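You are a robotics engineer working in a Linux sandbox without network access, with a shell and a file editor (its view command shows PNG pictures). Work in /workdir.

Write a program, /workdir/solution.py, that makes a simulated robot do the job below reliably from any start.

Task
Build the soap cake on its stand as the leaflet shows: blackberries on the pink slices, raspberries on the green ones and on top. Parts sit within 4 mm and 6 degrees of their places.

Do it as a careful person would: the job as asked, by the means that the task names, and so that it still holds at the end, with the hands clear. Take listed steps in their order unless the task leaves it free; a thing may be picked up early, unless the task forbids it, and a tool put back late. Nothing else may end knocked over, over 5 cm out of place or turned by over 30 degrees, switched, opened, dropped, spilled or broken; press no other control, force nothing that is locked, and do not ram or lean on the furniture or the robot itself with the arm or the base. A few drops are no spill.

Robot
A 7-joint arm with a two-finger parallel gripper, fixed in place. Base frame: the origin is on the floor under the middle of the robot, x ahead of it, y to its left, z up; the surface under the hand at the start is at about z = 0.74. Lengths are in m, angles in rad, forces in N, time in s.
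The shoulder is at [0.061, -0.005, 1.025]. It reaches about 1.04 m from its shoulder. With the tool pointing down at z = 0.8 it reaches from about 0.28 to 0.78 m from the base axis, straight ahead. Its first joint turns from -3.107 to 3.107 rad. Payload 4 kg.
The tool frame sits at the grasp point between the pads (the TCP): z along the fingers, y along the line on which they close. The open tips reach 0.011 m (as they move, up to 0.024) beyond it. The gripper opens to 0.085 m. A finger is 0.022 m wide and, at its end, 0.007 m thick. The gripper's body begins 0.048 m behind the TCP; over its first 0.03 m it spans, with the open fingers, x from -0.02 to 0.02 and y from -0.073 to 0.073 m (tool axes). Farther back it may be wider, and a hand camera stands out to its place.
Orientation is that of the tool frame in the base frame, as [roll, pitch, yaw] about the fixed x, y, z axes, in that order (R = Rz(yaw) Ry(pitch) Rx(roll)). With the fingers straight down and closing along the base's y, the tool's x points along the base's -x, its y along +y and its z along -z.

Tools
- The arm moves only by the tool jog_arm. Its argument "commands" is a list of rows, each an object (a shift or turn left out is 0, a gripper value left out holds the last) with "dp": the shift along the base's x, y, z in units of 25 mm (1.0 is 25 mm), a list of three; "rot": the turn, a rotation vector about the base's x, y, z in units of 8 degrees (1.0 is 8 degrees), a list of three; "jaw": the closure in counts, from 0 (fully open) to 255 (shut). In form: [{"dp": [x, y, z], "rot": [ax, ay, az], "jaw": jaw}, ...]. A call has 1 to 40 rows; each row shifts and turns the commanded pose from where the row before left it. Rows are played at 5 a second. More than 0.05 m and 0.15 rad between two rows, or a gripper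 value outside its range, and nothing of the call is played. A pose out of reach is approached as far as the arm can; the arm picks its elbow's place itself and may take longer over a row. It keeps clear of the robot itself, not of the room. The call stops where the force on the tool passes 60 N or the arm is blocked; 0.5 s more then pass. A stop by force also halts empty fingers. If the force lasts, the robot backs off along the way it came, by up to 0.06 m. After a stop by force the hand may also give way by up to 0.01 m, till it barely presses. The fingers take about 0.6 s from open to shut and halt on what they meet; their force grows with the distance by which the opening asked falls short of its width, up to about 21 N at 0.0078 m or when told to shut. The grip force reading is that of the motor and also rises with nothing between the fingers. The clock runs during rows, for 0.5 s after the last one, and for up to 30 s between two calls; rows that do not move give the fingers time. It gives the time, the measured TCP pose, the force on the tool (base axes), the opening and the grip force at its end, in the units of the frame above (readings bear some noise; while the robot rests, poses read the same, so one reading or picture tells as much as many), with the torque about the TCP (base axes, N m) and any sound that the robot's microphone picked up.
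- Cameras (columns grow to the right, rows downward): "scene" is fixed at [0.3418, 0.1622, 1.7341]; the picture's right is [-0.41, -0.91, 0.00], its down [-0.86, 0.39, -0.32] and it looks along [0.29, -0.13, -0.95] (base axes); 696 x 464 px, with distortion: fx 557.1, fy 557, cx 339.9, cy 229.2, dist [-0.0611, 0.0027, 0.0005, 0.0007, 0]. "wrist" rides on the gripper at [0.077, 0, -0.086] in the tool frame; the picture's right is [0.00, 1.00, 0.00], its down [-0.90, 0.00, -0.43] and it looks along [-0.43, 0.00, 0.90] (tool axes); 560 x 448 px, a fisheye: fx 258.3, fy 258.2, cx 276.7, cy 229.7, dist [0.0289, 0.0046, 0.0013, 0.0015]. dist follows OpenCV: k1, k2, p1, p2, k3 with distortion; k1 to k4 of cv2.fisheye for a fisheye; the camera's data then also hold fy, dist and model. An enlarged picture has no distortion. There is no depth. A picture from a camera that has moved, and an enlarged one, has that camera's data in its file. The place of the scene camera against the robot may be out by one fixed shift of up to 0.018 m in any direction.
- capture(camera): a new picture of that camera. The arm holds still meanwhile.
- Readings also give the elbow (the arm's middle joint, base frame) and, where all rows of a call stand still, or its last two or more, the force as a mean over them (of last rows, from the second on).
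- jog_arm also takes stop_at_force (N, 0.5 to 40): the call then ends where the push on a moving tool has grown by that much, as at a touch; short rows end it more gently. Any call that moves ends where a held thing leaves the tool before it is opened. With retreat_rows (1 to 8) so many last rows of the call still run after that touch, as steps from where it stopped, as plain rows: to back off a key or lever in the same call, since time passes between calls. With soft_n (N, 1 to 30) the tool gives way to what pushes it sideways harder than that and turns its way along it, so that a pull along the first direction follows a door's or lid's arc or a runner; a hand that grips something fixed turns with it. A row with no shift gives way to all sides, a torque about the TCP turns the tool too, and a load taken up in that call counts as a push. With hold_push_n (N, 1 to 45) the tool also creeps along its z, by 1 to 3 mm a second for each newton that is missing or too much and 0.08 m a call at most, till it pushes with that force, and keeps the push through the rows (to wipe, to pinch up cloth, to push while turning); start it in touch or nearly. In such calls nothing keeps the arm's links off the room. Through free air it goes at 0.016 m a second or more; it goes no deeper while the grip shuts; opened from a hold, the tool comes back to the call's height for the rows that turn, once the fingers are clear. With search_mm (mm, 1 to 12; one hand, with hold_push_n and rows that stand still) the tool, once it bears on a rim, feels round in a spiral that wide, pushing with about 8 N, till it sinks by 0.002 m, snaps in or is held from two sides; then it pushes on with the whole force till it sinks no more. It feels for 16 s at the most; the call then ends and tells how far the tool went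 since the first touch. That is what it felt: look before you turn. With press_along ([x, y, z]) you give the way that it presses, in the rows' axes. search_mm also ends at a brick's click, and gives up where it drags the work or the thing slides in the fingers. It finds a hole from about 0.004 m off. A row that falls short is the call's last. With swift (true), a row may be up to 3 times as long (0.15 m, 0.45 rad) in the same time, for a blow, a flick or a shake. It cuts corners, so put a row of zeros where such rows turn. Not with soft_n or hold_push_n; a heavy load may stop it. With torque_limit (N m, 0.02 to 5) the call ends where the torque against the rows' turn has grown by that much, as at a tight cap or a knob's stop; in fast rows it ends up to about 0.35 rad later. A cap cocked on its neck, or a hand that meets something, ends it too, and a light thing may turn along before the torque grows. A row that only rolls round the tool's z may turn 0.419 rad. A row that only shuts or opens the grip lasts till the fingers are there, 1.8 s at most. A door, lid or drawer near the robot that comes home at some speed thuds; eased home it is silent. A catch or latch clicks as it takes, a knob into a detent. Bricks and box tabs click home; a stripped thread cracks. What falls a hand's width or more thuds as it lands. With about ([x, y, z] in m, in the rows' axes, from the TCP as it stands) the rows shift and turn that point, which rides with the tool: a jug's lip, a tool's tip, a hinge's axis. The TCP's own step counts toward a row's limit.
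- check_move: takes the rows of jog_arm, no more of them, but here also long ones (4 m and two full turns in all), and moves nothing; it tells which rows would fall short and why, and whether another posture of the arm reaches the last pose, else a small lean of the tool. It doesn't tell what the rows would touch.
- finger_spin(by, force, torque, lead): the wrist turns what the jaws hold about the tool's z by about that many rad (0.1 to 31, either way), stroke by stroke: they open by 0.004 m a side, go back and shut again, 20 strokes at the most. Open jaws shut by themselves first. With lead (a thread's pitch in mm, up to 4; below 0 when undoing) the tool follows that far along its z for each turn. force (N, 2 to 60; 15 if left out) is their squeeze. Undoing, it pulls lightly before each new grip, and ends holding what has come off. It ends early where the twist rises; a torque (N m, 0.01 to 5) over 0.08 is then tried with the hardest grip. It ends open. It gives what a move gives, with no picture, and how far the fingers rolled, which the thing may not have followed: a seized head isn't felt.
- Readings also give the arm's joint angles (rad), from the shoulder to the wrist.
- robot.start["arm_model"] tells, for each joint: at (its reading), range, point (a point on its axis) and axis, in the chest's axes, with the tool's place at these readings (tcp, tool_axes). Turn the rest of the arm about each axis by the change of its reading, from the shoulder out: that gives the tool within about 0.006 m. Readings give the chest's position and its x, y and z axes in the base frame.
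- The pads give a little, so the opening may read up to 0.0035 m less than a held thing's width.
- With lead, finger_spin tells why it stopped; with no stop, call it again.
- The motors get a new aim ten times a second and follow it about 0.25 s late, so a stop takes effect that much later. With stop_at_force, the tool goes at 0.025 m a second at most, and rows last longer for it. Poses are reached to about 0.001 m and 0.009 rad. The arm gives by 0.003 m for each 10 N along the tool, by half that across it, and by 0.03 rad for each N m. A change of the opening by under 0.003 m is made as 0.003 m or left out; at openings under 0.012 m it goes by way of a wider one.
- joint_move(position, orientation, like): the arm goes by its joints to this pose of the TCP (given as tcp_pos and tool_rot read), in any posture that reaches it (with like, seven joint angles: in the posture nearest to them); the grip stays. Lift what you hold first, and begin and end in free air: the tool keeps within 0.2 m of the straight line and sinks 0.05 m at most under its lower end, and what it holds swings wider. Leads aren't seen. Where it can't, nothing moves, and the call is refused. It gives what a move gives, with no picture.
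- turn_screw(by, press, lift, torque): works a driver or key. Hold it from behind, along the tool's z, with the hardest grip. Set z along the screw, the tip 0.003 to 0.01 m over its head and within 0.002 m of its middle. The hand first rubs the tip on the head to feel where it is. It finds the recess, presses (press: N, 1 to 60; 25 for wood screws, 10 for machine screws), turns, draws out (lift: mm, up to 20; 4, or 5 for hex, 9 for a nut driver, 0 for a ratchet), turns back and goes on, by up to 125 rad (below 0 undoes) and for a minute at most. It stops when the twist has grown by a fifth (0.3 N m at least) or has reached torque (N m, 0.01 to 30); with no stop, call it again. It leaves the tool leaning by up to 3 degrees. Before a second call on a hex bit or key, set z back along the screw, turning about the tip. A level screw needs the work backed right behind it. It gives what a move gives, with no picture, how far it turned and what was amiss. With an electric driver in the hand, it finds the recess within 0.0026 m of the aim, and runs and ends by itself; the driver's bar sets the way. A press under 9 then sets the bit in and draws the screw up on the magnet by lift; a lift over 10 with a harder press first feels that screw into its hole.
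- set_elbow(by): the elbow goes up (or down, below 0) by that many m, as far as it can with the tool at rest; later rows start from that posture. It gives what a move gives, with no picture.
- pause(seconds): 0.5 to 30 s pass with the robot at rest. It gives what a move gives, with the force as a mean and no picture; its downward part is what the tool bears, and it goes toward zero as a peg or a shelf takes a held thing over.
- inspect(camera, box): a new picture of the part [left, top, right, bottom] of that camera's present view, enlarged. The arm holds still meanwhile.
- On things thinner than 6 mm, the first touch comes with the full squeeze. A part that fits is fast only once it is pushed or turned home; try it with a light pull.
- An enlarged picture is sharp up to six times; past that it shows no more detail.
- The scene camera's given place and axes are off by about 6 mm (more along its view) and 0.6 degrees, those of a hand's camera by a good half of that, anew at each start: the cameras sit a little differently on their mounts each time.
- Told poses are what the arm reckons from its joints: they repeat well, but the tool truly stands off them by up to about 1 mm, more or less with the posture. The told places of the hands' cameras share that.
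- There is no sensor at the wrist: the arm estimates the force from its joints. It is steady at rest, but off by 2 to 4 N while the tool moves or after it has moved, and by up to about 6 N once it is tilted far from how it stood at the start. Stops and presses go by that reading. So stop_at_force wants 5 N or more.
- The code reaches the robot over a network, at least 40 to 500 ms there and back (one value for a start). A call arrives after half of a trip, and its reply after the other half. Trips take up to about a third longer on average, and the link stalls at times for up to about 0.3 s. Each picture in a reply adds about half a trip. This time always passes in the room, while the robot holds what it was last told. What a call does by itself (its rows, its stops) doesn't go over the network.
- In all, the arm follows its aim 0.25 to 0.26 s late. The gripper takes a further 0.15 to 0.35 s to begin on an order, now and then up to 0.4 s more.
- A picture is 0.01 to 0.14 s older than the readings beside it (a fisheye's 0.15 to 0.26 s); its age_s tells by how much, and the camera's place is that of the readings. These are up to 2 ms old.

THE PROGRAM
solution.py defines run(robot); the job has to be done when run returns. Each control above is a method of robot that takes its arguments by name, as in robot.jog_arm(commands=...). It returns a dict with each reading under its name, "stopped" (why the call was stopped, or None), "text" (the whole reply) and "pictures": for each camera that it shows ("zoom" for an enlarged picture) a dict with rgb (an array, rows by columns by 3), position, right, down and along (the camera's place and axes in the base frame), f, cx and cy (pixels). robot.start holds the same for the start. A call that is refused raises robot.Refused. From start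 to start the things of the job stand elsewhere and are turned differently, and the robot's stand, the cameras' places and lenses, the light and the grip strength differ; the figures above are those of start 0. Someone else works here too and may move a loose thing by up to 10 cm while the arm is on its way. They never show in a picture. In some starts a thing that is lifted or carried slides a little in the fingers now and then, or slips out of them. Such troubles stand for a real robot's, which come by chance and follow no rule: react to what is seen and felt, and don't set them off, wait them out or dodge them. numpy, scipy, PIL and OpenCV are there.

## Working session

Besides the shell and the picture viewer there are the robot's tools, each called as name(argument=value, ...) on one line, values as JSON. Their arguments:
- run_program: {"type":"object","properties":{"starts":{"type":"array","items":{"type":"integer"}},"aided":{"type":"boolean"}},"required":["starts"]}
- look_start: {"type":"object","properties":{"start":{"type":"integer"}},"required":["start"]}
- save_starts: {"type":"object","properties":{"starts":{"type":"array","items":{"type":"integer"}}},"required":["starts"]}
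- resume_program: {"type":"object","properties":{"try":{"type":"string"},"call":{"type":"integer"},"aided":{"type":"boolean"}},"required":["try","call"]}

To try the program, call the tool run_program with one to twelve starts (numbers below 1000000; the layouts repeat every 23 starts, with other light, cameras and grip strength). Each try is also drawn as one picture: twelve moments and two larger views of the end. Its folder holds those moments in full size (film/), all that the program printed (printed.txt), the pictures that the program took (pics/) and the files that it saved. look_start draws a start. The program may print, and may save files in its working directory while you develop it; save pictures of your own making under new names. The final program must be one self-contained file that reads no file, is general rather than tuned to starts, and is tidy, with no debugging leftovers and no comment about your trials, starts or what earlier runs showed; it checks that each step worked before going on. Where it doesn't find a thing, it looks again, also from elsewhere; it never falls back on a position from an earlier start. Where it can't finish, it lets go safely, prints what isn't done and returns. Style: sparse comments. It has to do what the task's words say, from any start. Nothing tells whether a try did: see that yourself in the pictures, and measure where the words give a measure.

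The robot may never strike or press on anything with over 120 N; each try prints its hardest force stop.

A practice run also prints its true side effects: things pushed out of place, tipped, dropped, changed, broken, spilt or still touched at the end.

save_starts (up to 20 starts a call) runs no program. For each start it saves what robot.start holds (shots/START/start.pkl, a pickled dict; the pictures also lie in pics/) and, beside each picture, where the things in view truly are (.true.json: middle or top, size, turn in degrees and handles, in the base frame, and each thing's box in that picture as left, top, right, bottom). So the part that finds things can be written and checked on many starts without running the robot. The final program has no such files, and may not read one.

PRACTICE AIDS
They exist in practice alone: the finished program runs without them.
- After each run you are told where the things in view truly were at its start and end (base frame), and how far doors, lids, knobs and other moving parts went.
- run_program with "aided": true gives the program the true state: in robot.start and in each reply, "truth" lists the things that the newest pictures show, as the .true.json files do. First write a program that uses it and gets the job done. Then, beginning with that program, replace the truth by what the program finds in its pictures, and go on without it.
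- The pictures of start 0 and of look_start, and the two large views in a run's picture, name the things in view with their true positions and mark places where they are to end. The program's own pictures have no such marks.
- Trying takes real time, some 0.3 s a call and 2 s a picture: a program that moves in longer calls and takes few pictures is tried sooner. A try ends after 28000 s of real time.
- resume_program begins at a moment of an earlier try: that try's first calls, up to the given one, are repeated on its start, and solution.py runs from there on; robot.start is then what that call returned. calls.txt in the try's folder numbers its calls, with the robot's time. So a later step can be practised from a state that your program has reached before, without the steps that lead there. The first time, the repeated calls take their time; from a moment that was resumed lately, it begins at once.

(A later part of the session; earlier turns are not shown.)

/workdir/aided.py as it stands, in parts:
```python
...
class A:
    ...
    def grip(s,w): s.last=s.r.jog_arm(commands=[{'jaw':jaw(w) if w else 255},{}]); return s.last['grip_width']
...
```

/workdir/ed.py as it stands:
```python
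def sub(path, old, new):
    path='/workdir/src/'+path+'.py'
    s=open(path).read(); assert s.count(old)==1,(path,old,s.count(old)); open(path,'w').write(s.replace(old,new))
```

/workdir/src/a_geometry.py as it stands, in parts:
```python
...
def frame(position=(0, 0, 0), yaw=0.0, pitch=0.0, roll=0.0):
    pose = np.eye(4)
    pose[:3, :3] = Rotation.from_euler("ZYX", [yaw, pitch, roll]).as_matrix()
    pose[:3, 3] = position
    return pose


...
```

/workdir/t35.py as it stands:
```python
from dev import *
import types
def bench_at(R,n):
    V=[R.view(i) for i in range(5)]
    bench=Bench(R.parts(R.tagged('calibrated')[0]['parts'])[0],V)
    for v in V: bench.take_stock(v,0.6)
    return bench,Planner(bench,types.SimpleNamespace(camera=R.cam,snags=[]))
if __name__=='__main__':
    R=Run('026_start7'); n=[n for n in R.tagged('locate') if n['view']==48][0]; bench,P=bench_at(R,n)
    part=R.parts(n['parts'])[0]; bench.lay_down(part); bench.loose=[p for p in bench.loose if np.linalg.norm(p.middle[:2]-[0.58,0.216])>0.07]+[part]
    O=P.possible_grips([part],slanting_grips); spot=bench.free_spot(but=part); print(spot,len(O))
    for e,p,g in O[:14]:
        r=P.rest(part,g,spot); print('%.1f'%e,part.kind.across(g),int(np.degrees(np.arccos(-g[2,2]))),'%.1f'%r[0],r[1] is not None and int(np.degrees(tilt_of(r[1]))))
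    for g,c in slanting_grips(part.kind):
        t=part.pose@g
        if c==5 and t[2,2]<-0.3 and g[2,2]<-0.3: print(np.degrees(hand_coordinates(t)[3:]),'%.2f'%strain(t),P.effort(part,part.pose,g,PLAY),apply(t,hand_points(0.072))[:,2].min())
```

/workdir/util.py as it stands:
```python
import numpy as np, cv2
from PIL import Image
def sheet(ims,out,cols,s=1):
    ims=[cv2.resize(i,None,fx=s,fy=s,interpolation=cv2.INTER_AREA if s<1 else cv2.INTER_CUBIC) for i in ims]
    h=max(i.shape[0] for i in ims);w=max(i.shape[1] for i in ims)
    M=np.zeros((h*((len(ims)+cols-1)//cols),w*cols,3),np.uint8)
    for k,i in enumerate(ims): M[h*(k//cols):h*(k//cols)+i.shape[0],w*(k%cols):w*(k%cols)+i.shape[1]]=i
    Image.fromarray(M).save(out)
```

```bash
cd /workdir && cat src/b_vision.py
```

```text
# ---------------------------------------------------------------- seeing

def colour_table():
    names = np.array([name for name, hues in HUES.items() for _ in hues], np.uint8)
    hues = np.concatenate(list(HUES.values()))
    grid = np.stack(np.mgrid[-128:128, -128:128], -1) / 100
    return names[np.linalg.norm(grid[:, :, None] - hues, axis=-1).argmin(-1)]


COLOUR_TABLE = colour_table()
LIKENESS = np.eye(HIDDEN + 1)   # of the colour expected and the colour seen
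LIKENESS[CREAM, PAPER] = LIKENESS[RED, PINK] = LIKENESS[PINK, RED] = 0.7
LIKENESS[PINK, MAT] = LIKENESS[CREAM, TRAY] = 0.25


def log_colours(rgb):
    """The hue and the brightness of each pixel."""
    log = np.log(cv2.GaussianBlur(rgb.astype(np.float32), (0, 0), 0.8) + 2)
    return log[..., ::2] - log[..., 1:2], log.mean(-1)


def camera_pose(picture):
    pose = np.eye(4)
    axes = np.array([picture["right"], picture["down"], picture["along"]]).T
    pose[:3, :3] = Rotation.from_matrix(axes).as_matrix()
    pose[:3, 3] = picture["position"]
    return pose


class Camera:
    """What is known of the wrist camera: its told mount, that mount's error, its colour cast."""

    def __init__(self, picture, tool):
        self.lens = picture
        self.mount = inverse(tool) @ camera_pose(picture)
        self.error = np.eye(4)
        self.cast = np.zeros(2, np.float32)

    def balance(self, views):
        """Takes the colour cast from the mat, the commonest reddish brown."""
        hues = np.vstack([view.hue[::4, ::4].reshape(-1, 2) for view in views])
        self.cast[:] = 0.24, -0.15
        for radius in (0.17, 0.12, 0.08, 0.05):
            self.cast[:] = np.median(hues[np.linalg.norm(hues - self.cast, axis=1) < radius], 0)
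        for view in views:
            view.sort_colours()

    def window(self, tool, points):
        """A square of the fisheye picture that holds these points."""
        local = apply(inverse(tool @ self.mount), points)
        angle = np.arccos(unit(local)[:, 2:])
        pixels = unit(local[:, :2]) * angle * (1 + self.lens["dist"][0] * angle ** 2)
        pixels = pixels * self.lens["f"] + [self.lens["cx"], self.lens["cy"]]
        middle = (pixels.min(0) + pixels.max(0)) / 2
        half = np.clip(np.ptp(pixels, axis=0).max() / 2, 45, 165)
        height, width = self.lens["rgb"].shape[:2]
        middle = np.clip(middle, half + 20, [width - half - 20, height - half - 20])
        return [int(v) for v in np.r_[middle - half, middle + half]]


class View:
    """An enlarged wrist picture, sorted into colours."""

    def __init__(self, camera, picture, tool, opening):
        self.camera, self.tool = camera, tool
        self.f, self.centre = picture["f"], np.array([picture["cx"], picture["cy"]])
        self.hue, self.light = log_colours(picture["rgb"])
        self.opening = opening
        self.sort_colours()

    def sort_colours(self):
        self.hidden = np.zeros(self.light.shape, np.uint8)
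        for piece in finger_pieces(self.opening):
            self.paint(self.hidden, apply(self.tool, piece), 1, margin=0.001)
        self.hidden[[0, -1]] = self.hidden[:, [0, -1]] = 1
        tints = self.hue[::4, ::4][self.hidden[::4, ::4] == 0] - self.camera.cast
        mat = tints[np.linalg.norm(tints, axis=1) < 0.13]
        self.cast = self.camera.cast + 0.5 * mat.sum(0) / (len(mat) + 200)
        cell = np.clip(np.rint((self.hue - self.cast) * 100) + 128, 0, 255).astype(int)
        self.colours = np.where(self.hidden, HIDDEN, COLOUR_TABLE[cell[..., 0], cell[..., 1]])

    @property
    def pose(self):
        return self.tool @ self.camera.mount @ self.camera.error

    @property
    def eye(self):
        return self.pose[:3, 3]

    def pixels(self, points):
        local = apply(inverse(self.pose), points)
        return local[..., :2] / np.maximum(local[..., 2:], 0.005) * self.f + self.centre

    def pixel_size(self, points):
        return np.maximum(apply(inverse(self.pose), points)[..., 2], 0.005) / self.f

    def rays(self, pixels):
        flat = (pixels - self.centre) / self.f
        return np.concatenate([flat, np.ones_like(flat[..., :1])], -1) @ self.pose[:3, :3].T

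    def on_level(self, pixels, z):
        rays = self.rays(pixels)
        return self.eye + rays * (z - self.eye[2]) / np.minimum(rays[..., 2:], -0.05)

    def colours_at(self, points):
        height, width = self.colours.shape
        at = np.clip(np.rint(self.pixels(points)), 0, [width - 1, height - 1]).astype(int)
        return self.colours[at[..., 1], at[..., 0]]

    def silhouette(self, corners):
        return corners[cv2.convexHull(self.pixels(corners).astype(np.float32), returnPoints=False)[:, 0]]

    def paint(self, image, points, value, margin=0.0):
        """Fills the outline of a convex body."""
        outline = cv2.convexHull(np.clip(self.pixels(points), -9999, 9999).round().astype(np.int32))
        cv2.fillConvexPoly(image, outline, value)
        if margin:
            thickness = 2 * margin / self.pixel_size(points.mean(0))
            cv2.polylines(image, [outline], True, value, int(np.clip(thickness, 1, 200)))

    def foreign(self, kind, lanes):
        """How unlike a kind's colour the picture is along lines of pixels, side by side."""
        hue = np.mean([self.sample(self.hue, lane) for lane in lanes], 0) - self.cast
        foreign = np.linalg.norm(hue - PUREST[kind.colour], axis=-1)
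        if kind in BERRIES:
            foreign = np.maximum(foreign, 0.45)
        if kind is BLACKBERRY:
            foreign += 0.3 * np.mean([self.sample(self.light, lane) for lane in lanes], 0)
        return foreign

    @staticmethod
    def sample(image, pixels):
        pixels = pixels.astype(np.float32)
        return cv2.remap(image, pixels[..., 0], pixels[..., 1], cv2.INTER_LINEAR,
                         borderMode=cv2.BORDER_REPLICATE)


def screened(eye, points, others):
    """Which of the points lie behind other parts."""
    toward = unit(eye - points)
    hidden = np.zeros(len(points), bool)
    for other in others:
        hidden |= other.exit(points, toward, 0.0005) > 0.002
    return hidden


def agreement(view, kind, poses, others=()):
    """For each pose, the share of the model that shows its colour and the share in sight."""
    spots, turns = kind.spots, poses[:, :3, :3].transpose(0, 2, 1)
    points = spots[:, :3] @ turns + poses[:, None, :3, 3]
    facing = (spots[:, 3:6] @ turns * unit(view.eye - points[:, :1])).sum(-1)
    weights = np.maximum(facing, 0) * spots[:, 7]
    colours = view.colours_at(points)
    seen = weights * (colours != HIDDEN)
    if others:
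        seen *= ~screened(view.eye, points.mean(0), others)
    total = weights.sum(1)
    matching = (seen * LIKENESS[spots[:, 6].astype(int), colours]).sum(1)
    return (matching + 0.5 * 0.02 * total) / (seen.sum(1) + 0.02 * total), seen.sum(1) / total


def best_pose(view, kind, poses, span, step, axes=np.eye(3)[:2], others=()):
    """The best match among the poses, each shifted over ever finer grids along two axes."""
    poses = np.array(poses)
    for keep in (8, 3, 1):
        steps = np.arange(-span, span + step / 2, step)
        shifts = box(steps, steps, [0])[:, :2] @ axes
        tried = np.repeat(poses[:, None], len(shifts), axis=1)
        tried[..., :3, 3] += shifts
        share, seen = agreement(view, kind, tried.reshape(-1, 4, 4), others)
        scores = (share * (0.7 + 0.3 * seen)).reshape(len(poses), -1) - np.linalg.norm(shifts, axis=1)
        best = np.argsort(-scores.max(1))[:keep]
        poses = tried[best, scores[best].argmax(1)]
        span, step = step, step / 2
    return poses[0], scores.max()


def any_poses(views, kind, centre):
    """Poses near the centre, any way up, that match all the views well."""
    random = np.random.default_rng(0)
    turning = kind not in BERRIES

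    def scatter(poses, count, shift, turn):
        poses = np.repeat(poses, count, axis=0)
        middles = poses[:, :3, :3] @ kind.solid.middle + poses[:, :3, 3]
        turns = Rotation.from_rotvec(random.normal(0, turn * turning, (len(poses), 3))).as_matrix()
        poses[:, :3, :3] = turns @ poses[:, :3, :3]
        poses[:, :3, 3] = random.normal(middles, shift) - poses[:, :3, :3] @ kind.solid.middle
        return poses.reshape(-1, count, 4, 4)

    tried = scatter(frame(centre - kind.solid.middle)[None], 4000, 0.006, 9).reshape(-1, 1, 4, 4)
    for keep, scale in ((80, 1), (60, 0.8), (40, 0.6), (25, 0.4), (15, 0.25), (12, 0.15), (10, 0)):
        results = [agreement(view, kind, tried.reshape(-1, 4, 4)) for view in views]
        scores = sum(share * (0.7 + 0.3 * seen) for share, seen in results).reshape(len(tried), -1)
        best = np.argsort(-scores.max(1))[:600]
        poses = tried[best, scores[best].argmax(1)]
        axes = poses[:, :3, 2 * kind.round:3].reshape(len(poses), -1)
        repeats = np.triu(np.linalg.norm(axes - axes[:, None], axis=-1) < 0.35, 1).any(0)
        poses = poses[~repeats][:keep]
        tried = np.hstack([poses[:, None], scatter(poses, 50, 0.005 * scale, 0.22 * scale)])
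    return poses


def colour_share(views, part, others=()):
    """The share of the part in sight that shows its colours, and the most of it that a view shows."""
    share, seen = np.array([agreement(view, part.kind, part.pose[None], others) for view in views])[..., 0].T
    return np.average(share, weights=seen + 1e-6), seen.max()


def spill(view, part):
    """The share of a band round the part's outline that has the part's colour too."""
    points = along_loop(view.silhouette(part.corners), 0.002)[0]
    outward = points - part.middle
    sight = unit(part.middle - view.eye)
    outward = unit(outward - np.outer(outward @ sight, sight))
    return np.mean(view.colours_at(points + 0.004 * outward) == part.kind.colour)


def spun(pose, centre, angles):
    return [twist(np.r_[0, 0, 0, angle * UP], centre) @ pose for angle in angles]


def model_edges(view, part, others):
    """Points on the part's visible edges, and in the picture the way out of its colour."""
    kind = part.kind
    corners = apply(part.pose, kind.body.corners)
    points, directions = along_loop(view.silhouette(corners), kind.body.radius / 18)
    away = np.cross(directions, view.eye - points)
    away *= np.sign(((points - corners.mean(0)) * away).sum(1))[:, None]
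    if kind.ring:
        eye, local = apply(inverse(part.pose), view.eye), apply(inverse(part.pose), points)
        beyond = local - 0.03 * unit(eye - local)
        clear = kind.ring.exit(beyond, unit(eye - local), 0.0012) == 0
        points, away = points[clear], away[clear]

    lines = apply(part.pose, kind.lines[:, :3])
    line_away, normals = (kind.lines[:, k:k + 3] @ part.pose[:3, :3].T for k in (3, 6))
    toward = unit(view.eye - lines)
    across = np.cross(np.cross(line_away, normals), toward)
    across *= np.sign((across * line_away).sum(1))[:, None]
    facing = (normals * toward).sum(1) > 0.25
    points, away = np.vstack([points, lines[facing]]), unit(np.vstack([away, across[facing]]))

    keep = (view.colours_at(points) != HIDDEN) & ~screened(view.eye, points, others)
    return points[keep], unit(away[keep] @ view.pose[:3, :2])


def find_edges(view, part, reach, others=()):
    """Model points, the normals of the sight planes through the edges found near them, and
    how many points were tried."""
    points, outward = model_edges(view, part, others)
    if not len(points):
        return points, points, 0
    pixels, sideways = view.pixels(points), outward[:, ::-1] * [1, -1]
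    reach = reach / view.pixel_size(points)[:, None]
    step = np.maximum(reach / 14, 0.5)
    offsets = step * np.arange(-18, 19)
    line = pixels[:, None] + offsets[..., None] * outward[:, None]
    lanes = [line + (k * step * sideways)[:, None] for k in (-3, 0, 3)]
    foreign = view.foreign(part.kind, lanes)

    def rise(values):
        sums = values[:, :-2] + values[:, 1:-1] + values[:, 2:]
        return (sums[:, 4:] - sums[:, :-4]) / 3

    strength = rise(foreign)
    if part.kind.colour == CREAM:
        strength += 0.15 * abs(rise(view.sample(view.light, line)))
    elif part.kind in SLICES:   # the dark gap to the next slice has much the same hue
        strength += 0.9 * np.maximum(-rise(view.sample(view.light, line)), 0)
    covered = view.sample(view.hidden, line)
    strength[(covered[:, :-6] | covered[:, 6:]) > 0] = 0
    offsets, rows = offsets[:, 3:-3], np.arange(len(points))
    peak = (strength * np.exp(-(offsets / np.maximum(reach, 3)) ** 2))[:, 1:-1].argmax(1) + 1
    before, top, after = (strength[rows, peak + k] for k in (-1, 0, 1))
    between = np.clip((after - before) / (2 * np.maximum(2 * top - before - after, 1e-6)), -1, 1)
    found = pixels + outward * (offsets[rows, peak] + between * step[:, 0])[:, None]
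    normals = unit(np.cross(view.rays(found), view.rays(found + sideways)))
    return points[top > 0.035], normals[top > 0.035], len(points)


def best_outline(views, part, shifts, others=()):
    """The pose, among shifted ones, at which a berry's outline shows the most contrast."""
    scores = -2 * np.linalg.norm(shifts, axis=1)
    for view in views:
        points, outward = model_edges(view, part, others)
        if len(points):
            pixels, step = view.pixels(points + shifts[:, None]), 0.001 * outward / view.pixel_size(part.middle)
            inside, outside = ([pixels + side * k * step for k in (0.7, 1.5, 2.5)] for side in (-1, 1))
            contrast = view.foreign(part.kind, outside) - view.foreign(part.kind, inside)
            clear = (view.sample(view.hidden, inside[-1]) | view.sample(view.hidden, outside[-1])) == 0
            scores += (contrast * clear).sum(1) / 100
    return shifted(part.pose, shifts[scores.argmax()])


def roughness(view, point):
    """The fine detail in a view, at the scale that things have at the point."""
    blur = 0.001 / view.pixel_size(point)
    fine, coarse = (cv2.GaussianBlur(view.light, (0, 0), k * blur) for k in (0.25, 0.8))
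    return abs(fine - coarse)


def piped_end_up(views, core):
    """The core's pose or the reverse of it, whichever puts its top where the rough piping shows."""
    poses = [core.pose, core.pose @ frame(CORE.height * UP, roll=np.pi)]
    piping, outward = circle(0.025, CORE.height - 0.003), unit(circle(1) + 0.5 * UP)
    total, weight = np.zeros((2, 2))
    for view in views:
        rough = roughness(view, core.middle)
        for k, pose in enumerate(poses):
            points = apply(pose, piping)
            shown = (outward @ pose[:3, :3].T * unit(view.eye - points)).sum(1) > 0.4
            shown &= view.colours_at(points) != HIDDEN
            total[k] += view.sample(rough, view.pixels(points)[None])[0] @ shown
            weight[k] += shown.sum()
    note("piping", rough=total / (weight + 1e-9) * 1000, weight=weight)
    return poses[((total + 0.02) / (weight + 1)).argmax()]


def bare_foot(views, berry, others=()):
    """The pose of a berry whose smooth foot shows, else None, and whether all its sides were in sight."""
    centre = apply(berry.pose, BERRY_MIDDLE * UP)
    poses = np.array([frame(centre, yaw, np.radians(104)) @ frame(-BERRY_MIDDLE * UP)
                      for yaw in np.radians(range(0, 360, 4))])
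    foot = np.vstack([circle(0.002, count=6), circle(0.004, count=10), circle(0.0055, count=14)])
    points = foot @ poses[:, :3, :3].transpose(0, 2, 1) + poses[:, None, :3, 3]
    skin = apply(berry.pose, berry.kind.spots[:, :3])
    total, weight = np.zeros((2, len(poses)))
    for view in views:
        rough, toward = roughness(view, centre), unit(view.eye - centre)
        clear = (view.colours_at(skin) != HIDDEN) & ~screened(view.eye, skin, others)
        facing = unit(skin - centre) @ toward > 0.5
        if clear[facing].mean() > 0.8:
            usual = view.sample(rough, view.pixels(skin[clear & facing])[None]).mean()
            shown = np.maximum(-poses[:, :3, 2] @ toward - 0.3, 0)
            total += shown * view.sample(rough, view.pixels(points)).mean(1) / usual
            weight += shown
    relative = (total + 0.1) / (weight + 0.1)
    note("foot", views[0], [Part(berry.kind, poses[relative.argmin()])], rough=relative.min(), weight=weight.min(), n=len(views), yaw=np.degrees(yaw_of(poses[relative.argmin()] @ frame(pitch=-np.pi / 2))))
    return poses[relative.argmin()] if relative.min() < 0.6 else None, weight.min() > 0.25


def robust_weights(misses, pixel, reach):
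    noise = np.maximum(np.maximum(0.0003, 0.6 * pixel), reach / 5)
    return 1 / np.hypot(noise, misses) / 2


def fit(parts, views, spread, axes=np.eye(3), reaches=(0.005, 0.003, 0.002, 0.0015), others=()):
    """Moves the parts as one onto their edges and tells which share of the edges fits.

    spread is how far they may be off, along and about the axes."""
    prior = np.kron(np.eye(2), axes.T) / np.maximum(spread, 1e-6)[:, None]
    centre, total, share = parts[0].middle, np.zeros(6), 0.0
    for reach in reaches:
        found, tried = [], 0
        for view, part in itertools.product(views, parts):
            screens = [other for other in (*parts, *others) if other is not part]
            points, normals, count = find_edges(view, part, reach, screens)
            found.append(np.c_[normals, np.cross(points - centre, normals),
                               ((points - view.eye) * normals).sum(1), view.pixel_size(points)])
            tried += count
        found = np.vstack(found)
        slopes, misses, pixel = found[:, :6], found[:, 6], found[:, 7]
        step = np.zeros(6)
        for _ in range(4):
            weights = robust_weights(misses + slopes @ step, pixel, reach)
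            step = np.linalg.lstsq(np.vstack([slopes * weights[:, None], prior]),
                                   -np.r_[misses * weights, prior @ total], rcond=None)[0]
        for part in parts:
            part.pose = twist(step, centre) @ part.pose
        centre, total = centre + step[:3], total + step
        share = (abs(misses + slopes @ step) < np.maximum(0.001, 1.5 * pixel)).sum() / max(tried, 20)
    return share


def fit_berry(berry, views, span, others):
    """Moves a berry by up to span onto its outline and tells which share of that fits."""
    steps = np.arange(-span, span + 0.0005, 0.001)
    berry.pose = best_outline(views, berry, box(steps, steps, [0]), others)
    spread = np.array([0.002, 0.002, 0.002 * (len(views) > 1), 0, 0, 0])
    return fit([berry], views, spread, reaches=(0.002, 0.0015), others=others)


def calibrate(camera, stand, views):
    """Finds the error of the camera's mount and the stand's place from views of its rim."""
    spread = np.array([0.005] * 3 + [0.01] * 3 + [0.05, 0.05, 0.0005])
    total, share = np.zeros(9), 0.0
    for reach in (0.012, 0.008, 0.005, 0.003, 0.002, 0.002):
        found, tried = [], 0
        for view in views:
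            points, normals, count = find_edges(view, stand, reach)
            sight, axes = points - view.eye, view.pose[:3, :3]
            found.append(np.c_[-normals @ axes, np.cross(normals, sight) @ axes, normals,
                               (sight * normals).sum(1), view.pixel_size(points)])
            tried += count
        found = np.vstack(found)
        slopes, misses, pixel = found[:, :9], found[:, 9], found[:, 10]
        step = np.zeros(9)
        for _ in range(4):
            weights = robust_weights(misses + slopes @ step, pixel, reach) / 3
            step = np.linalg.lstsq(np.vstack([slopes * weights[:, None], np.diag(1 / spread)]),
                                   -np.r_[misses * weights, total / spread], rcond=None)[0]
        camera.error = camera.error @ twist(step[:6])
        stand.pose = shifted(stand.pose, step[6:])
        total += step
        share = (abs(misses + slopes @ step) < 0.001).sum() / max(tried, 20)
    return share


def rib_yaw(stand, views):
    """The stand's turn, within half a slice of the base's axes, from its eight ribs."""
    angles = np.radians(np.arange(0, 360, 0.25))
    spokes = np.c_[np.cos(angles), np.sin(angles), 0 * angles]
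    points = np.linspace(0.040, 0.076, 20)[:, None, None] * spokes
    points += stand.pose[:3, 3] + (STAND_FLOOR + 0.002) * UP
    contrast = 0
    for view in views:
        light = view.sample(view.light, view.pixels(points))
        ridge = abs(light - (np.roll(light, 14, 1) + np.roll(light, -14, 1)) / 2)
        contrast += np.minimum(ridge, 0.15) * (view.colours_at(points) != HIDDEN)
    folded = contrast.mean(0).reshape(8, -1).mean(0)
    folded = sum(np.roll(folded, k) * np.exp(-(k / 10) ** 2) for k in range(-25, 26))
    return wrap(angles[folded.argmax()] - np.pi / 8, np.pi / 4)
```

```bash
cd /workdir && cat src/d_arm.py src/z_debug.py mk.sh x4.py x3.py; cat ev.sh tl.sh; ls
```

```text
# ---------------------------------------------------------------- the arm

SHOULDER = np.array([0.06, 0.0, 1.025])
UPPER_ARM, FOREARM, HAND_LENGTH = 0.421, 0.314, 0.31
ELBOW_ROOM = 0.14
FULL_OPENING, JAW_COUNT = 0.0853, 0.000335


class Surprise(Exception):
    """Things are not as expected, so the robot has to look again."""


class Stuck(Exception):
    """The robot knows no way to go on."""


def hand(position, heading=0.0, lean=0.0, roll=0.0):
    """A tool pose with the fingers down and the camera toward the heading."""
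    return frame(position, heading, -lean, roll) @ FLIP


def bearing(point):
    return np.arctan2(point[1], point[0] - SHOULDER[0])


def hand_coordinates(tool):
    """The arguments of hand(), with the heading as the last joint has to take it."""
    heading, pitch, roll = Rotation.from_matrix((tool @ FLIP)[:3, :3]).as_euler("ZYX")
    ahead = bearing(tool[:3, 3])
    return np.r_[tool[:3, 3], ahead + wrap(heading - ahead), -pitch, roll]


def to_wrist(tool):
    return tool[:3, 3] - HAND_LENGTH * tool[:3, 2] - SHOULDER


def elbow_room(tool, corner):
    """How far to the left of an upright corner the arm passes, with its elbow up."""
    return np.cross(corner - SHOULDER, unit(to_wrist(tool) * [1, 1, 0]))[2]


def strain(tool):
    """How near a pose is to what the arm can do with its elbow up; 1 is the limit."""
    wrist = to_wrist(tool)
    span = np.linalg.norm(wrist)
    cosine = (FOREARM ** 2 + span ** 2 - UPPER_ARM ** 2) / (2 * FOREARM * span)
    slope = np.arcsin(wrist[2] / span) - np.arccos(np.clip(cosine, -1, 1))
    forearm = np.cos(slope) * unit(wrist * [1, 1, 0]) + np.sin(slope) * UP
    bend = np.arccos(forearm @ tool[:3, 2])
    axis = np.cross(forearm, tool[:3, 2])
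    swing = np.arccos(unit(axis) @ unit(np.cross(UP, wrist)))
    roll = np.arctan2(axis @ tool[:3, 0], -axis @ tool[:3, 1])
    return max((span - 0.6) / 0.108, (0.45 - span) / 0.15, abs(bend - 1.15) / 0.83, swing / 1.5, abs(roll) / 2.9)


def between(start, end, step=0.03):
    """Poses from start to end that are a row apart, turning the way the wrist can."""
    start, end = hand_coordinates(start), hand_coordinates(end)
    rows = max(np.linalg.norm((end - start)[:3]) / step, abs(end - start)[3:].sum() / 0.135)
    return [hand(c[:3], *c[3:]) for c in np.linspace(start, end, int(rows) + 2)]


def route(start, end):
    """The direct way, or one with the fingers down where the wrist would fold on that."""
    first, last = (hand(c[:3], c[3]) for c in map(hand_coordinates, (start, end)))
    direct = between(start, end)
    detour = between(start, first) + between(first, last) + between(last, end)
    return detour if max(map(strain, direct)) > max(1, *map(strain, detour)) else direct


class Arm:
    def __init__(self, robot):
        self.robot, self.state = robot, robot.start
        self.camera = Camera(robot.start["pictures"]["wrist"], self.pose)
        self.snags = []   # tool poses that were aimed at in vain

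    @property
    def pose(self):
        return frame(self.state["tcp_pos"], *self.state["tool_rot"][::-1])

    @property
    def opening(self):
        return self.state["grip_width"]

    def unwind(self):
        """Rises and takes the posture in which the wrist can turn equally far both ways."""
        if self.pose[2, 3] < 1.0:
            self.follow([shifted(self.pose, (1.05 - self.pose[2, 3]) * UP)] * 2)
        self.state = self.robot.joint_move(position=[0.5, 0.0, 1.05], orientation=[np.pi, 0.0, 0.0],
                                           like=[0.0, 0.6, 0.0, 1.4, 0.0, 1.1, 0.0])

    def astray(self, pose):
        """Whether the arm has fallen short of a pose or has its wrist bent the wrong way."""
        return np.linalg.norm(self.pose - pose) > 0.05 or self.state["joint angles"][5] < 0

    def raise_elbow(self):
        """Keeps the elbow over the arm, clear of the things beside the robot."""
        sideways = unit(np.cross(to_wrist(self.pose), UP))
        if abs((self.state["elbow"] - SHOULDER) @ sideways) > 0.05:
            self.state = self.robot.set_elbow(by=0.2)

    def follow(self, poses, step=0.045, **options):
        """Goes through the poses in one call; false if it was stopped on the way."""
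        rows = []
        for last, pose in zip([self.pose] + poses, poses):
            shift, turn = pose[:3, 3] - last[:3, 3], turn_between(last, pose)
            count = int(max(np.linalg.norm(shift) / step, np.linalg.norm(turn) / 0.148)) + 1
            rows += count * [{"dp": (shift / count / 0.025).tolist(),
                              "rot": (turn / count / np.radians(8)).tolist()}]
        self.state = self.robot.jog_arm(commands=rows, **options)
        return not self.state["stopped"]

    def feel_to(self, pose, step=0.005):
        """Goes slowly to the pose; false if it met something."""
        step = max(step, np.linalg.norm(pose[:3, 3] - self.pose[:3, 3]) / 35)
        return self.follow([pose, pose], step, stop_at_force=7)

    def settle(self, pose, point, within):
        """Corrects till a point that rides with the tool is where the pose puts it."""
        for _ in range(8):
            miss = (apply(self.pose, point) - apply(pose, point)) * [1, 1, 0.5]
            if np.linalg.norm(miss) < within and np.linalg.norm(turn_between(self.pose, pose)) < 0.012:
                break
            if not self.feel_to(pose):
                return False
        return True

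    def set_opening(self, opening):
        if abs(opening - self.opening) > 0.002:
            jaw = int(np.clip(round((FULL_OPENING - opening) / JAW_COUNT), 0, 255))
            self.state = self.robot.jog_arm(commands=[{"jaw": jaw}, {}])

    def enlarge(self, window):
        reply = self.robot.inspect(camera="wrist", box=window)
        return View(self.camera, reply["pictures"]["zoom"], self.pose, self.opening)

    def look_at(self, points):
        return self.enlarge(self.camera.window(self.pose, points))

    def viewpoint(self, point, distance, heading, lean, slant=-0.1):
        """A tool pose, leaning back toward the robot, that shows the point slant below the picture's middle."""
        tool = hand((0, 0, 0), bearing(point) + heading)
        tool = shifted(tool, point - apply(tool @ self.camera.mount, distance * unit(np.array([0, slant, 1]))))
        axis = np.cross(unit((point - SHOULDER) * [1, 1, 0]), UP)
        return twist(np.r_[0, 0, 0, lean * axis], point) @ tool




# DEBUG TAIL
import pickle, time, traceback
_LOG = open("log.txt", "w")
_NOTES, _PICS, _JOB = [], [], []
np.set_printoptions(suppress=True, linewidth=220, precision=2)


def _fmt(v):
    if isinstance(v, (float, np.floating)):
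        return f"{v:.4g}" if abs(v) < 0.1 else f"{v:.2f}"
    if isinstance(v, (np.ndarray, list)):
        return "[" + " ".join(f"{x:.1f}" for x in np.ravel(v)) + "]"
    return str(v)


def note(tag, view=None, parts=(), **values):
    job = _JOB[0]
    name = parts[0].kind.name if parts else ""
    where = (parts[0].middle * 1000).round(1).tolist() if parts else ""
    print(f"c{_Spy.calls} {tag} {'v%d' % view.index if view else ''} {name} {where}",
          *[f"{k}={_fmt(v)}" for k, v in values.items()], file=_LOG, flush=True)
    _NOTES.append(dict(tag=tag, call=_Spy.calls, view=view and view.index, values=values,
                       parts=[(p.kind.name, p.pose) for p in parts], in_hand=job.in_hand,
                       cake=job.bench and [(p.kind.name, p.pose) for p in job.bench.cake],
                       loose=job.bench and [(p.kind.name, p.pose) for p in job.bench.loose],
                       held=job.held and (job.held.kind.name, job.held.pose)))


class _Spy:
    calls = 0

    def __init__(self, robot):
        self.robot, self.start, self.Refused = robot, robot.start, robot.Refused

    def __getattr__(self, name):
        def call(**kw):
            if _Spy.calls > 1400:
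                raise RuntimeError("too many calls")
            reply = getattr(self.robot, name)(**kw)
            _Spy.calls += 1
            if name == "inspect":
                pic = dict(reply["pictures"]["zoom"])
                pic["rgb"] = cv2.imencode(".png", pic["rgb"])[1]
                _PICS.append(dict(pic=pic, truth=reply.get("truth"), w=_JOB[0].arm.opening))
            elif reply.get("stopped") or "sound" in reply["text"]:
                print(f"c{_Spy.calls}   STOP {name}", reply["stopped"], reply["tcp_pos"], reply["force"],
                      [l for l in reply["text"].split("\n") if "sound" in l], file=_LOG, flush=True)
            if "tcp_pos" in reply:
                _NOTES.append(dict(tag="call", name=name, call=_Spy.calls, kw=kw,
                                   reply={k: v for k, v in reply.items() if k not in ("pictures", "truth", "text")}))
            return reply
        return call


_view_init, _job_init, _run = View.__init__, Job.__init__, run


def _vinit(self, *a):
    _view_init(self, *a)
    self.index = len(_PICS) - 1


def _jinit(self, robot):
    _JOB.append(self)
    _job_init(self, robot)


View.__init__, Job.__init__ = _vinit, _jinit


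def run(robot):
    t0 = time.process_time()
    try:
        _run(_Spy(robot))
    except Exception:
        traceback.print_exc(file=_LOG)
        print("CRASH")
    cam = _JOB[0].arm.camera
    print("calls", _Spy.calls, "pics", len(_PICS), "cpu", round(time.process_time() - t0), "sim", _JOB[0].arm.state["time_s"], file=_LOG, flush=True)
    pickle.dump(dict(notes=_NOTES, pics=_PICS, camera=dict(vars(cam))), open("log.pkl", "wb"))
#!/bin/bash
cd /workdir && cat src/[a-y]_*.py src/z_debug.py $1 > solution.py && python -m py_compile solution.py && wc -l solution.py

_follow, _rng = Arm.follow, []


def _slipping(self, poses, *a, **kw):
    job = _JOB[0]
    if not _rng:
        _rng.extend([np.random.default_rng(int(abs(self.robot.start["tcp_pos"][0] * 1e4)) + SEED), 0])
    rng = _rng[0]
    if job.held and len(poses) > 5 and not a and not kw and _rng[1] < 5:
        near = [k for k, p in enumerate(poses) if np.linalg.norm((p[:3, 3] - job.bench.stand.middle)[:2]) < 0.15]
        if near and rng.random() < 0.2:
            k = rng.choice(near)
            _rng[1] += 1
            _follow(self, poses[:k + 1])
            note("TEST", kind=job.held.kind.name, at=(self.pose[:3, 3] - job.bench.stand.pose[:3, 3]) * 1000)
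            self.set_opening(min(job.held.kind.width + 0.025, 0.085))
            self.robot.pause(seconds=0.5)
            self.state = dict(self.state, grip_width=0.0)
            return True
    return _follow(self, poses, *a, **kw)


Arm.follow, SEED = _slipping, 0

def truth_near(job, point):
    job.arm.look_at(ball(point, 0.08))
    T = _PICS[-1]["truth"]
    t = min(T, key=lambda t: np.linalg.norm(np.array(t["centre"]) - point))
    if np.linalg.norm(np.array(t["centre"]) - point) < 0.05:
        note("truth", c=np.array(t["centre"]) * 1000, tilt=t["tilt"], yaw=t["yaw"], name=t["name"])


def topple(job, part, rng, corner=False, angle=1.1):
    arm, bench = job.arm, job.bench
    options = [o for o in job.planner.possible_grips([part], top_grips) if (o[0] > 20) == corner]
    job.pick(*options[0][1:])
    spot = bench.free_spot()
    grip = inverse(job.in_hand)
    best, yaw = (np.inf, None), rng.uniform(0, 6.3)
    for y, sign in itertools.product(TURNS, (1, -1)):
        pose = frame(spot, y) @ twist(np.r_[0, 0, 0, sign * angle * grip[:3, 1]])
        if corner and pose[2, 0] > 0:
            continue
        low = min(apply(pose, part.kind.body.corners)[:, 2].min(), apply(pose @ grip, hand_points(0.085))[:, 2].min())
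        pose = shifted(pose, (spot[2] + 0.004 - low) * UP)
        e = job.planner.effort(part, pose, grip, RELEASE) + 3 * abs(wrap(np.arctan2(pose[1, 2], pose[0, 2]) - yaw))
        if e < best[0]:
            best = e, pose
    job.travel(best[1] @ grip)
    job.held = None
    arm.set_opening(FULL_OPENING)
    arm.follow([shifted(arm.pose, 0.08 * UP)] * 2, 0.015)
    job.last_seen = spot
    truth_near(job, spot + 0.02 * UP)


def _run(robot):
    job = Job(robot)
    job.prepare()
    arm, bench = job.arm, job.bench
    rng = np.random.default_rng(int(robot.start["tcp_pos"][0] * 1e4))
    steps, ground = bench.steps, bench.steps[0][0].base
    slots = iter(steps[0] + steps[1])
    stock, bench.loose, done = bench.loose, [], []
    real_leaflet = bench.leaflet
    for kind, corner in TESTS:
        part = min((p for p in stock if p.kind is kind), key=lambda p: np.linalg.norm(p.middle[:2] - [0.6, 0]))
        stock.remove(part)
        bench.leaflet, bench.loose = real_leaflet + stock, [part]
        place = steps[2][0] if kind is CORE else Place(kind, ground, next(slots).local)
        bench.steps = done + [[place]]
        note("TEST", kind=kind.name, corner=corner)
        try:
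            topple(job, part, rng, corner)
        except Surprise as e:
            note("surprise", why=str(e))
        job.check_cake = lambda: setattr(job, "unchecked", False)
        ok = persist(robot, job.advance, 12)
        note("RESULT", kind=kind.name, ok=ok, placed=bool(place.part))
        if job.held:
            job.set_aside()
        stock += bench.loose
        if place.part:
            done.append([place])


TESTS = [(PINK_SLICE, False), (GREEN_SLICE, True), (TIER, False), (CORE, False)]
#!/bin/bash
# events of runs
for d in "$@"; do echo "== $d: $(tail -1 runs/$d/log.txt)"; grep -E "surprise|misplaced|aside|locate|stuck|bad grip|Error|sound|left the|blocked|passed" runs/$d/log.txt | sed -e 's/; the commanded pose.*got//' -e 's/  */ /g' | cut -c1-${W:-130} | head -${N:-10}; done
#!/bin/bash
for r in "$@"; do echo == $r; grep -E "${P:-TEST|RESULT|truth|locate|surprise|stuck|aside|gripped|bad grip|STOP|Error}" runs/$r/log.txt | sed -e 's/stopped in row.*got//' -e 's/  */ /g' -e 's/slack=\[[^]]*\]//' -e 's/ n=3//' -e 's/\.[0-9],/,/g' -e 's/\(STOP\).*/\1/' -e 's/ \(pink\|green\) slice//' -e 's/surprise why=/!/' -e 's/gripped opening=/G /' | cut -c1-75 | tr '\n' '|' | sed 's/|c[0-9]* TEST/\nTEST/g'; echo; done
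__pycache__
aided.py
ana.py
base.py
calls.py
calls2.py
col.py
col2.py
dev.py
e1.py
ed.py
ev.sh
f.sh
fit2.py
fit3.py
fit_slice.py
fit_stand.py
geo.py
mk.sh
mont.py
o1.txt
o2.txt
pics
runs
score.py
shots
solution.py
src
src_011
src_015
start0
t1.py
t10.py
t11.py
t12.py
t13.py
t14.py
t15.py
t16.py
t17.py
t18.py
t19.py
t2.py
t20.py
t21.py
t22.py
t23.py
t24.py
t25.py
t26.py
t27.py
t3.py
t30.py
t31.py
t32.py
t33.py
t34.py
t35.py
t36.py
t37.py
t4.py
t5.py
t6.py
t7.py
t8.py
t9.py
tl.sh
tmp
util.py
v.png
x1.py
x2.py
x3.py
x4.py
```

```bash
cd /workdir && cat t34.py t37.py dev.py; ls runs | tail -22; ./tl.sh 027_start25 027_start27 027_start31 027_start34 | cut -c1-1100
```

```text
from dev import *
import types,collections
run=sys.argv[1]; R=Run(run); V=[R.view(i) for i in range(5)]
bench=Bench(R.parts(R.tagged('calibrated')[0]['parts'])[0],V)
for v in V: bench.take_stock(v,0.6)
stock=bench.loose; P=Planner(bench,types.SimpleNamespace(camera=R.cam,snags=[])); rng=np.random.default_rng(1)
cases={'flank':(PINK_SLICE,frame(pitch=-np.pi/8,roll=np.pi/2)),'back':(PINK_SLICE,frame(pitch=np.pi/2)),'slice top':(PINK_SLICE,frame(roll=np.pi)),'tier':(TIER,frame(pitch=np.pi/2)),'tier top':(TIER,frame(pitch=np.pi)),'core':(CORE,frame(pitch=np.pi/2)),'berry':(RASPBERRY,frame(pitch=np.radians(104)))}
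for name in sys.argv[3:] or cases:
    kind,turn=cases[name]; res=[]; t0=time.time()
    for k in range(int(sys.argv[2])):
        others=[p for p in stock if p.kind is not kind and (rng.random()<0.6 or p.kind is CORE)]
        while True:
            xy=np.r_[rng.uniform(0.42,0.72),rng.uniform(-0.25,0.33),0.74]; part=Part(kind,frame(xy,rng.uniform(0,6.3))@turn); bench.loose=others
            part.pose=shifted(part.pose,(bench.level(xy)-apply(part.pose,kind.body.corners)[:,2].min())*UP)
            if bench.clearance(part.corners)>0.003 and np.linalg.norm(part.middle[:2]-bench.stand.middle[:2])>0.125 and min(o.distance(part.middle) for o in others)>0.02: break
        bench.loose=others+[part]; start=part.middle; out=''
        for step in range(6):
            try: p,grip=P.choose([Place(kind,bench.places[0].base,frame((0.056,0,STAND_FLOOR)))]) if not setattr(bench,'parts_for',lambda place:[part]) else None
            except Stuck: out+='X'; break
            bench.loose.remove(p); e,pose=P.rest(p,grip,bench.free_spot(),P.lying_poses(p,bench.free_spot())); bench.loose.append(p)
            if pose is None: out+='N'; break
            p.pose=pose if tilt_of(pose)>0.7 else frame(pose[:3,3],yaw_of(pose)); bench.lay_down(p)
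            out+='n' if p is not part else 'U' if tilt_of(pose)<0.7 else 'l'
            if out[-1]=='U': break
        res.append(out+('' if out[-1]=='U' else str((start[:2]*100).round().astype(int))))
    print(name,dict(collections.Counter(res)),'%.0fs'%(time.time()-t0),flush=True)
from t35 import *
def state(R,n):
    bench,P=bench_at(R,n); bench.loose=R.parts(n['loose']); cake=R.parts(n['cake']); bench.stand.pose=cake[0].pose
    for p in cake[1:]:
        pl=min((pl for pl in bench.places if pl.kind is p.kind and pl.base.part),key=lambda pl:pl.miss(p.pose)); pl.part=p
    return bench,P
if __name__=='__main__':
    R=Run('027_start27'); n=[n for n in R.tagged('locate') if n['view']==126][0]; bench,P=state(R,n)
    part=R.parts(n['parts'])[0]; bench.lay_down(part); bench.loose.append(part)
    O=P.possible_grips([part],slanting_grips); spot=bench.free_spot(but=part); print(spot*1000,len(O)); L=P.lying_poses(part,spot)
    print(np.array([c for p,c in L]).reshape(4,-1).round().astype(int))
    for e,p,g in O[:8]:
        r=P.rest(part,g,spot,L); print('%.1f'%e,part.kind.across(g),int(np.degrees(np.arccos(-g[2,2]))),'%.1f'%r[0],r[1] is not None and int(np.degrees(tilt_of(r[1]))),end=' | ')
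    ims=[R.show(n,400)]
    R=Run('027_start34'); N=[n for n in R.notes if n.get('view') is not None and n['call']>677]; ims+=[R.show(N[0],400),R.show(R.tagged('search')[-10],400)]
    R=Run('027_start31'); ims+=[R.show(R.tagged('locate')[0],400)]
    cv2.imwrite('v.png',np.hstack(ims)[...,::-1])
import pickle, sys, glob, time
import numpy as np, cv2
from util import sheet
np.set_printoptions(suppress=True,linewidth=200,precision=1)
for f in sorted(glob.glob('/workdir/src/[a-y]_*.py')): exec(compile(open(f).read(),f,'exec'))
PAL=np.array([(120,80,60),(110,110,110),(130,170,210),(255,255,255),(255,240,120),(255,130,170),(0,200,100),(220,0,0),(110,0,200),(0,80,80),(0,0,0)],np.uint8)
def tool_of(l): return frame(l['tcp'],*l['rot'][::-1])
def start_camera(s):
    d=pickle.load(open(f'/workdir/shots/{s%23}/start.pkl','rb')); return Camera(d['pictures']['wrist'],frame(d['tcp_pos'],*d['tool_rot'][::-1]))
def dots(im,px,col,r=1.0,s=1):
    for u in px: cv2.circle(im,tuple(np.round(np.clip((u+.5)*s-.5,-2000,3000)*16).astype(int)),int(16*r),col,-1,cv2.LINE_AA,4)
    return im
def overlay(view,rgb,parts,others=(),s=1):
    im=cv2.resize(rgb,None,fx=s,fy=s,interpolation=cv2.INTER_CUBIC) if s!=1 else rgb.copy()
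    for p in parts:
        P,o=model_edges(view,p,[q for q in (*parts,*others) if q is not p]); dots(im,view.pixels(P),(255,255,0),s=s)
    for c in cv2.findContours(view.hidden,cv2.RETR_LIST,cv2.CHAIN_APPROX_NONE)[0]: cv2.polylines(im,[(c*s).astype(np.int32)],True,(0,255,255))
    return im
def load9(s):
    D=pickle.load(open(f'/workdir/runs/009_start{s}/log.pkl','rb')); cam=start_camera(s)
    h=np.vstack([log_colours(l['pic']['rgb'])[0][::4,::4].reshape(-1,2) for l in D['log'][:5]]); m=np.array([0.24,-0.15])
    for r in (0.15,0.1,0.06,0.04): m=np.median(h[np.linalg.norm(h-m,axis=1)<r],0)
    cam.cast[:]=m
    t=[t for t in D['truth'] if t['name']=='cake stand'][0]
    V=[View(cam,l['pic'],tool_of(l),l['w']) for l in D['log']]
    for v,l in zip(V,D['log']): v.rgb=l['pic']['rgb']
    st=Part(STAND,frame(np.r_[t['centre'][:2],0.74])); calibrate(cam,st,V[6:])
    return D,cam,V,st,t
KIND={k.name:k for k in KINDS+(STAND,)}
class Run:
        if not path.startswith('runs'): path='runs/'+path
        s.D=pickle.load(open(f'/workdir/{path}/log.pkl','rb')); s.cam=Camera.__new__(Camera); vars(s.cam).update(s.D['camera']); s.notes=s.D['notes']
        C={n['call']:n['reply'] for n in s.notes if n['tag']=='call'}; s.tools=[]; r=None
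        for c in range(1,max(C)+3):
            if c in C: r=C[c]
            else: s.tools.append(frame(r['tcp_pos'],*r['tool_rot'][::-1]))
    def recal(s):
        n=s.tagged('calibrated'); t=[t for t in s.view(5).truth or [] if t['name']=='cake stand']
        st=s.parts(n[0]['parts'])[0] if n else Part(STAND,frame(np.r_[t[0]['centre'][:2],0.74]))
        s.cam.error=np.eye(4); V=[s.view(i) for i in range(5,10)]; calibrate(s.cam,st,V); st.pose=frame(st.pose[:3,3],rib_yaw(st,V)); s.stand=st; s.tstand=t and t[0]; return s
    def view(s,i):
        e=s.D['pics'][i]; pic=dict(e['pic']); pic['rgb']=cv2.imdecode(pic['rgb'],1); v=View(s.cam,pic,s.tools[i],e['w']); v.rgb=pic['rgb']; v.truth=e['truth']; v.index=i; return v
    def tagged(s,*tags): return [n for n in s.notes if n['tag'] in tags]
    def parts(s,l): return [Part(KIND[k],p) for k,p in l or []]
    def show(s,n,size=None):
        v=s.view(n['view']); P=s.parts(n['parts']); others=[q for q in s.parts(n['cake'])+s.parts(n['loose'])+s.parts(n['held'] and [n['held']]) if all(np.abs(q.middle-p.middle).max()>0.006 for p in P)]
        im=overlay(v,v.rgb,P,others); cv2.putText(im,f"v{n['view']} {n['tag']}",(5,20),0,0.6,(255,255,255),2)
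        return cv2.resize(im,(size,size),interpolation=cv2.INTER_AREA) if size else im
020_start7
020_start8
020_start9
021_start0
021_start1
021_start10
021_start11
021_start2
021_start4
022_start1
023_start1
024_start1
024_start5
025_start2
025_start7
026_start2
026_start4
026_start7
027_start25
027_start27
027_start31
027_start34
== 027_start25
c32 G 0.0524  lean=0|c48 !the is not where it was|c59 G 0.0524  lean=0|c77 G 0.0524  lean=0|c95 G 0.0524  lean=0|c127 G 0.0524  lean=0|c148 G 0.0524  lean=0|c164 G 0.0524  lean=0
TEST kind=green slice at=[39.6 -39.8 152.3]|c167 !the slipped out of the fingers|c193 locate v54 [636, -20, 814.7] match=0.78 tilt=7.39|c203 G 0.0524  lean=0|c218 !the needs another grip|c218 stuck why=no can be taken|
== 027_start27
c32 G 0.0525  lean=0|c48 G 0.0525  lean=0|c59 STOP|c72 STOP|c88 G 0.0525  lean=0|c106 G 0.0525  lean=0|c138 G 0.0525  lean=0
TEST kind=green slice at=[41.4 38.3 152.9]|c141 !the slipped out of the fingers|c165 locate v43 [601, 63, 813.6] match=0.84 tilt=5.05|c175 G 0.0525  lean=0
TEST kind=green slice at=[-3.6 138.4 151.2]|c178 !the slipped out of the fingers|c204 locate v53 [611, 193, 763.1] match=0.92 tilt=90.02|c214 G 0.0525  lean=0|c232 G 0.0525  lean=0|c242 STOP|c249 STOP|c255 STOP|c273 G 0.0525  lean=0
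TEST kind=green slice at=[40.5 38.1 152.7]|c276 !the slipped out of the fingers|c302 locate v76 [599, 63, 815.3] match=0.93 tilt=4.13|c313 G 0.0525  lean=0|c339 G 0.0542  lean=1.57
TEST kind=green slice at=[14.2 -1.6 148.5]|c343 !the slipped out of the fingers|c369 locate v91 [562, 22, 850.7] match=0.56 tilt=60.94|c380 locate v94 [560, 27, 857.6] match=0.65 tilt=71.36|c389 !the is not where it was|c404 locate v100 [560, 24, 851.3] match=0.88 tilt=71.04|c415 G 0.0525  lean=1.05
TEST kind=green slice at=[-11.6 -57.9 167.3]|c418 !the slipped out of the fingers|c446 locate v110 [578, -164, 768.9] match=0.92 tilt=90.08|c456 G 0.0542  lean=1.57|c463 aside [524, -203, 769.3] tilt=90.20|c477 locate v118 [522, -204, 768.9] match=0.89 tilt=89.99|c486 G 0.0542  lean=1.57|c492 aside [525, -202, 769.3] tilt=89.91|c507 locate v126 [523, -203, 769.3] match=0.89 tilt=89.97|c516 G 0.0542  lean=1.57|c522 aside [524, -203, 769.3] tilt=90.09|c537 locate v134 [522, -204, 769.0] match=0.89 tilt=90.01|c546 G 0.0542  lean=1.57|c552 aside [524, -203, 769.1] tilt=90.09|c566 locate v142 [522, -204, 769.3] match=0.89 tilt=89.88|c575 G 0.0542  lean=1.57|c581 aside [525, -203, 769.2] tilt=89.80|c596 locate v150 [523, -204, 768.7] match=0.89 tilt=90.06|c605 G 0.0542  lean=1.57|c611 aside [524, -203, 769.2] tilt=90.03|c625 locate v158 [522, -204, 768.9] match=0.89 tilt=90.08|c634 G 0.0542  lean=1.57|c641 aside [525, -203, 769.1] tilt=90.09|c656 locate v166 [523, -204, 768.8] match=0.89 tilt=90.03|c665 G 0.0542  lean=1.57|c672 aside [524, -203, 769.2] tilt=90.02|c686 locate v174 [522, -20
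== 027_start31
c32 G 0.0524  lean=0|c49 G 0.0524  lean=0
TEST kind=pink slice at=[-20.7 130.7 115.6]|c52 !the slipped out of the fingers|c81 locate v22 [607, 123, 777.3] match=0.95 tilt=13.89|c94 G 0.0524  lean=0|c113 G 0.0524  lean=0|c119 aside [439, 275, 766.8] tilt=0.17|c119 stuck why=no can be taken|
== 027_start34
c32 G 0.0524  lean=0|c48 G 0.0524  lean=0|c64 G 0.0524  lean=0|c65 STOP|c65 !the slipped out of the fingers|c90 locate v27 [639, -71, 768.6] match=0.76 tilt=170.81|c100 G 0.0524  lean=0|c114 !the is not where it was|c129 locate v37 [638, -68, 767.5] match=0.89 tilt=179.91|c140 G 0.0524  lean=2.62
TEST kind=pink slice at=[-87.4 116.0 115.0]|c144 !the slipped out of the fingers|c169 locate v47 [478, 133, 765.6] match=0.91 tilt=86.16|c181 bad grip opening=0|c183 !the is not held well|c198 locate v54 [482, 123, 764.4] match=0.91 tilt=90.14|c207 G 0.0543  lean=1.57|c214 STOP|c216 aside [373, 308, 760.6] tilt=90.09|c230 locate v62 [373, 308, 759.7] match=0.90 tilt=90.39|c240 G 0.0524  lean=1.05|c249 aside [399, 303, 767.0] tilt=0.07512|c258 G 0.0524  lean=0
TEST kind=pink slice at=[-55.4 6.7 115.7]|c263 !the slipped out of the fingers|c289 locate v76 [530, 39, 813.9] match=0.88 tilt=2.50|c299 G 0.0524  lean=0|c316 G 0.0524  lean=0|c337 G 0.0524  lean=0|c344 STOP|c355 G 0.0524  lean=0|c387 G 0.0559  lean=0.15|c414 G 0.0388  lean=0.15|c441 G 0.0198  lean=0|c457 G 0.0209  lean=1.49e-08|c472 G 0.0209  lean=0.15|c488 G 0.0198  lean=0.30|c515 G 0.0209  lean=0|c532 G 0.0198  lean=0.15|c547 G 0.0209  lean=0.15
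TEST kind=raspberry at=[-44.3 -32.2 153.8]|c550 !the raspberry slipped out of the fingers|c576 locate v158 raspberry [538, -2, 832.0] match=0.39 tilt=0|c592 locate v162 raspberry [540, -0, 845.8] match=0.96 tilt=0|c602 G 0.0198  lean=0.15
TEST kind=raspberry at=[42.8 -133.1 129.3]|c605 !the raspberry slipped out of the fingers|c642 G 0.0198  lean=0|c674 G 0.0198  lean=0
TEST kind=raspberry at=[0.5 -1.0 191.4]|c677 !the raspberry slipped out of the fingers|c756 stuck why=a raspberry is not to be found|
```

```bash
cd /workdir && cat ed.py && python - <<'E'
from ed import sub
sub('e_plan','''    """The ways in which a part can lie."""
    turns = [frame(pitch=np.pi / 2)]
    if not kind.round:
        turns += [frame(pitch=-np.pi / 8, roll=side * np.pi / 2) for side in (1, -1)] + [frame(pitch=np.pi)]
    return turns
''','''    """The ways of lying from which a part can be raised in one grip."""
    if kind.round:
        return [frame(pitch=np.pi / 2)]
    return [frame(pitch=-np.pi / 8, roll=side * np.pi / 2) for side in (1, -1)]
''')
E
timeout 560 python t34.py 021_start2 8 back "slice top" flank
```

```text
def sub(path, old, new):
    path='/workdir/src/'+path+'.py'
    s=open(path).read(); assert s.count(old)==1,(path,old,s.count(old)); open(path,'w').write(s.replace(old,new))
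back {'U': 2, 'lU': 5, 'X[56 23]': 1} 10s
slice top {'lU': 5, 'nnX[70 11]': 1, 'X[ 65 -21]': 1, 'X[47  3]': 1} 20s
flank {'lU': 4, 'U': 4} 15s
```

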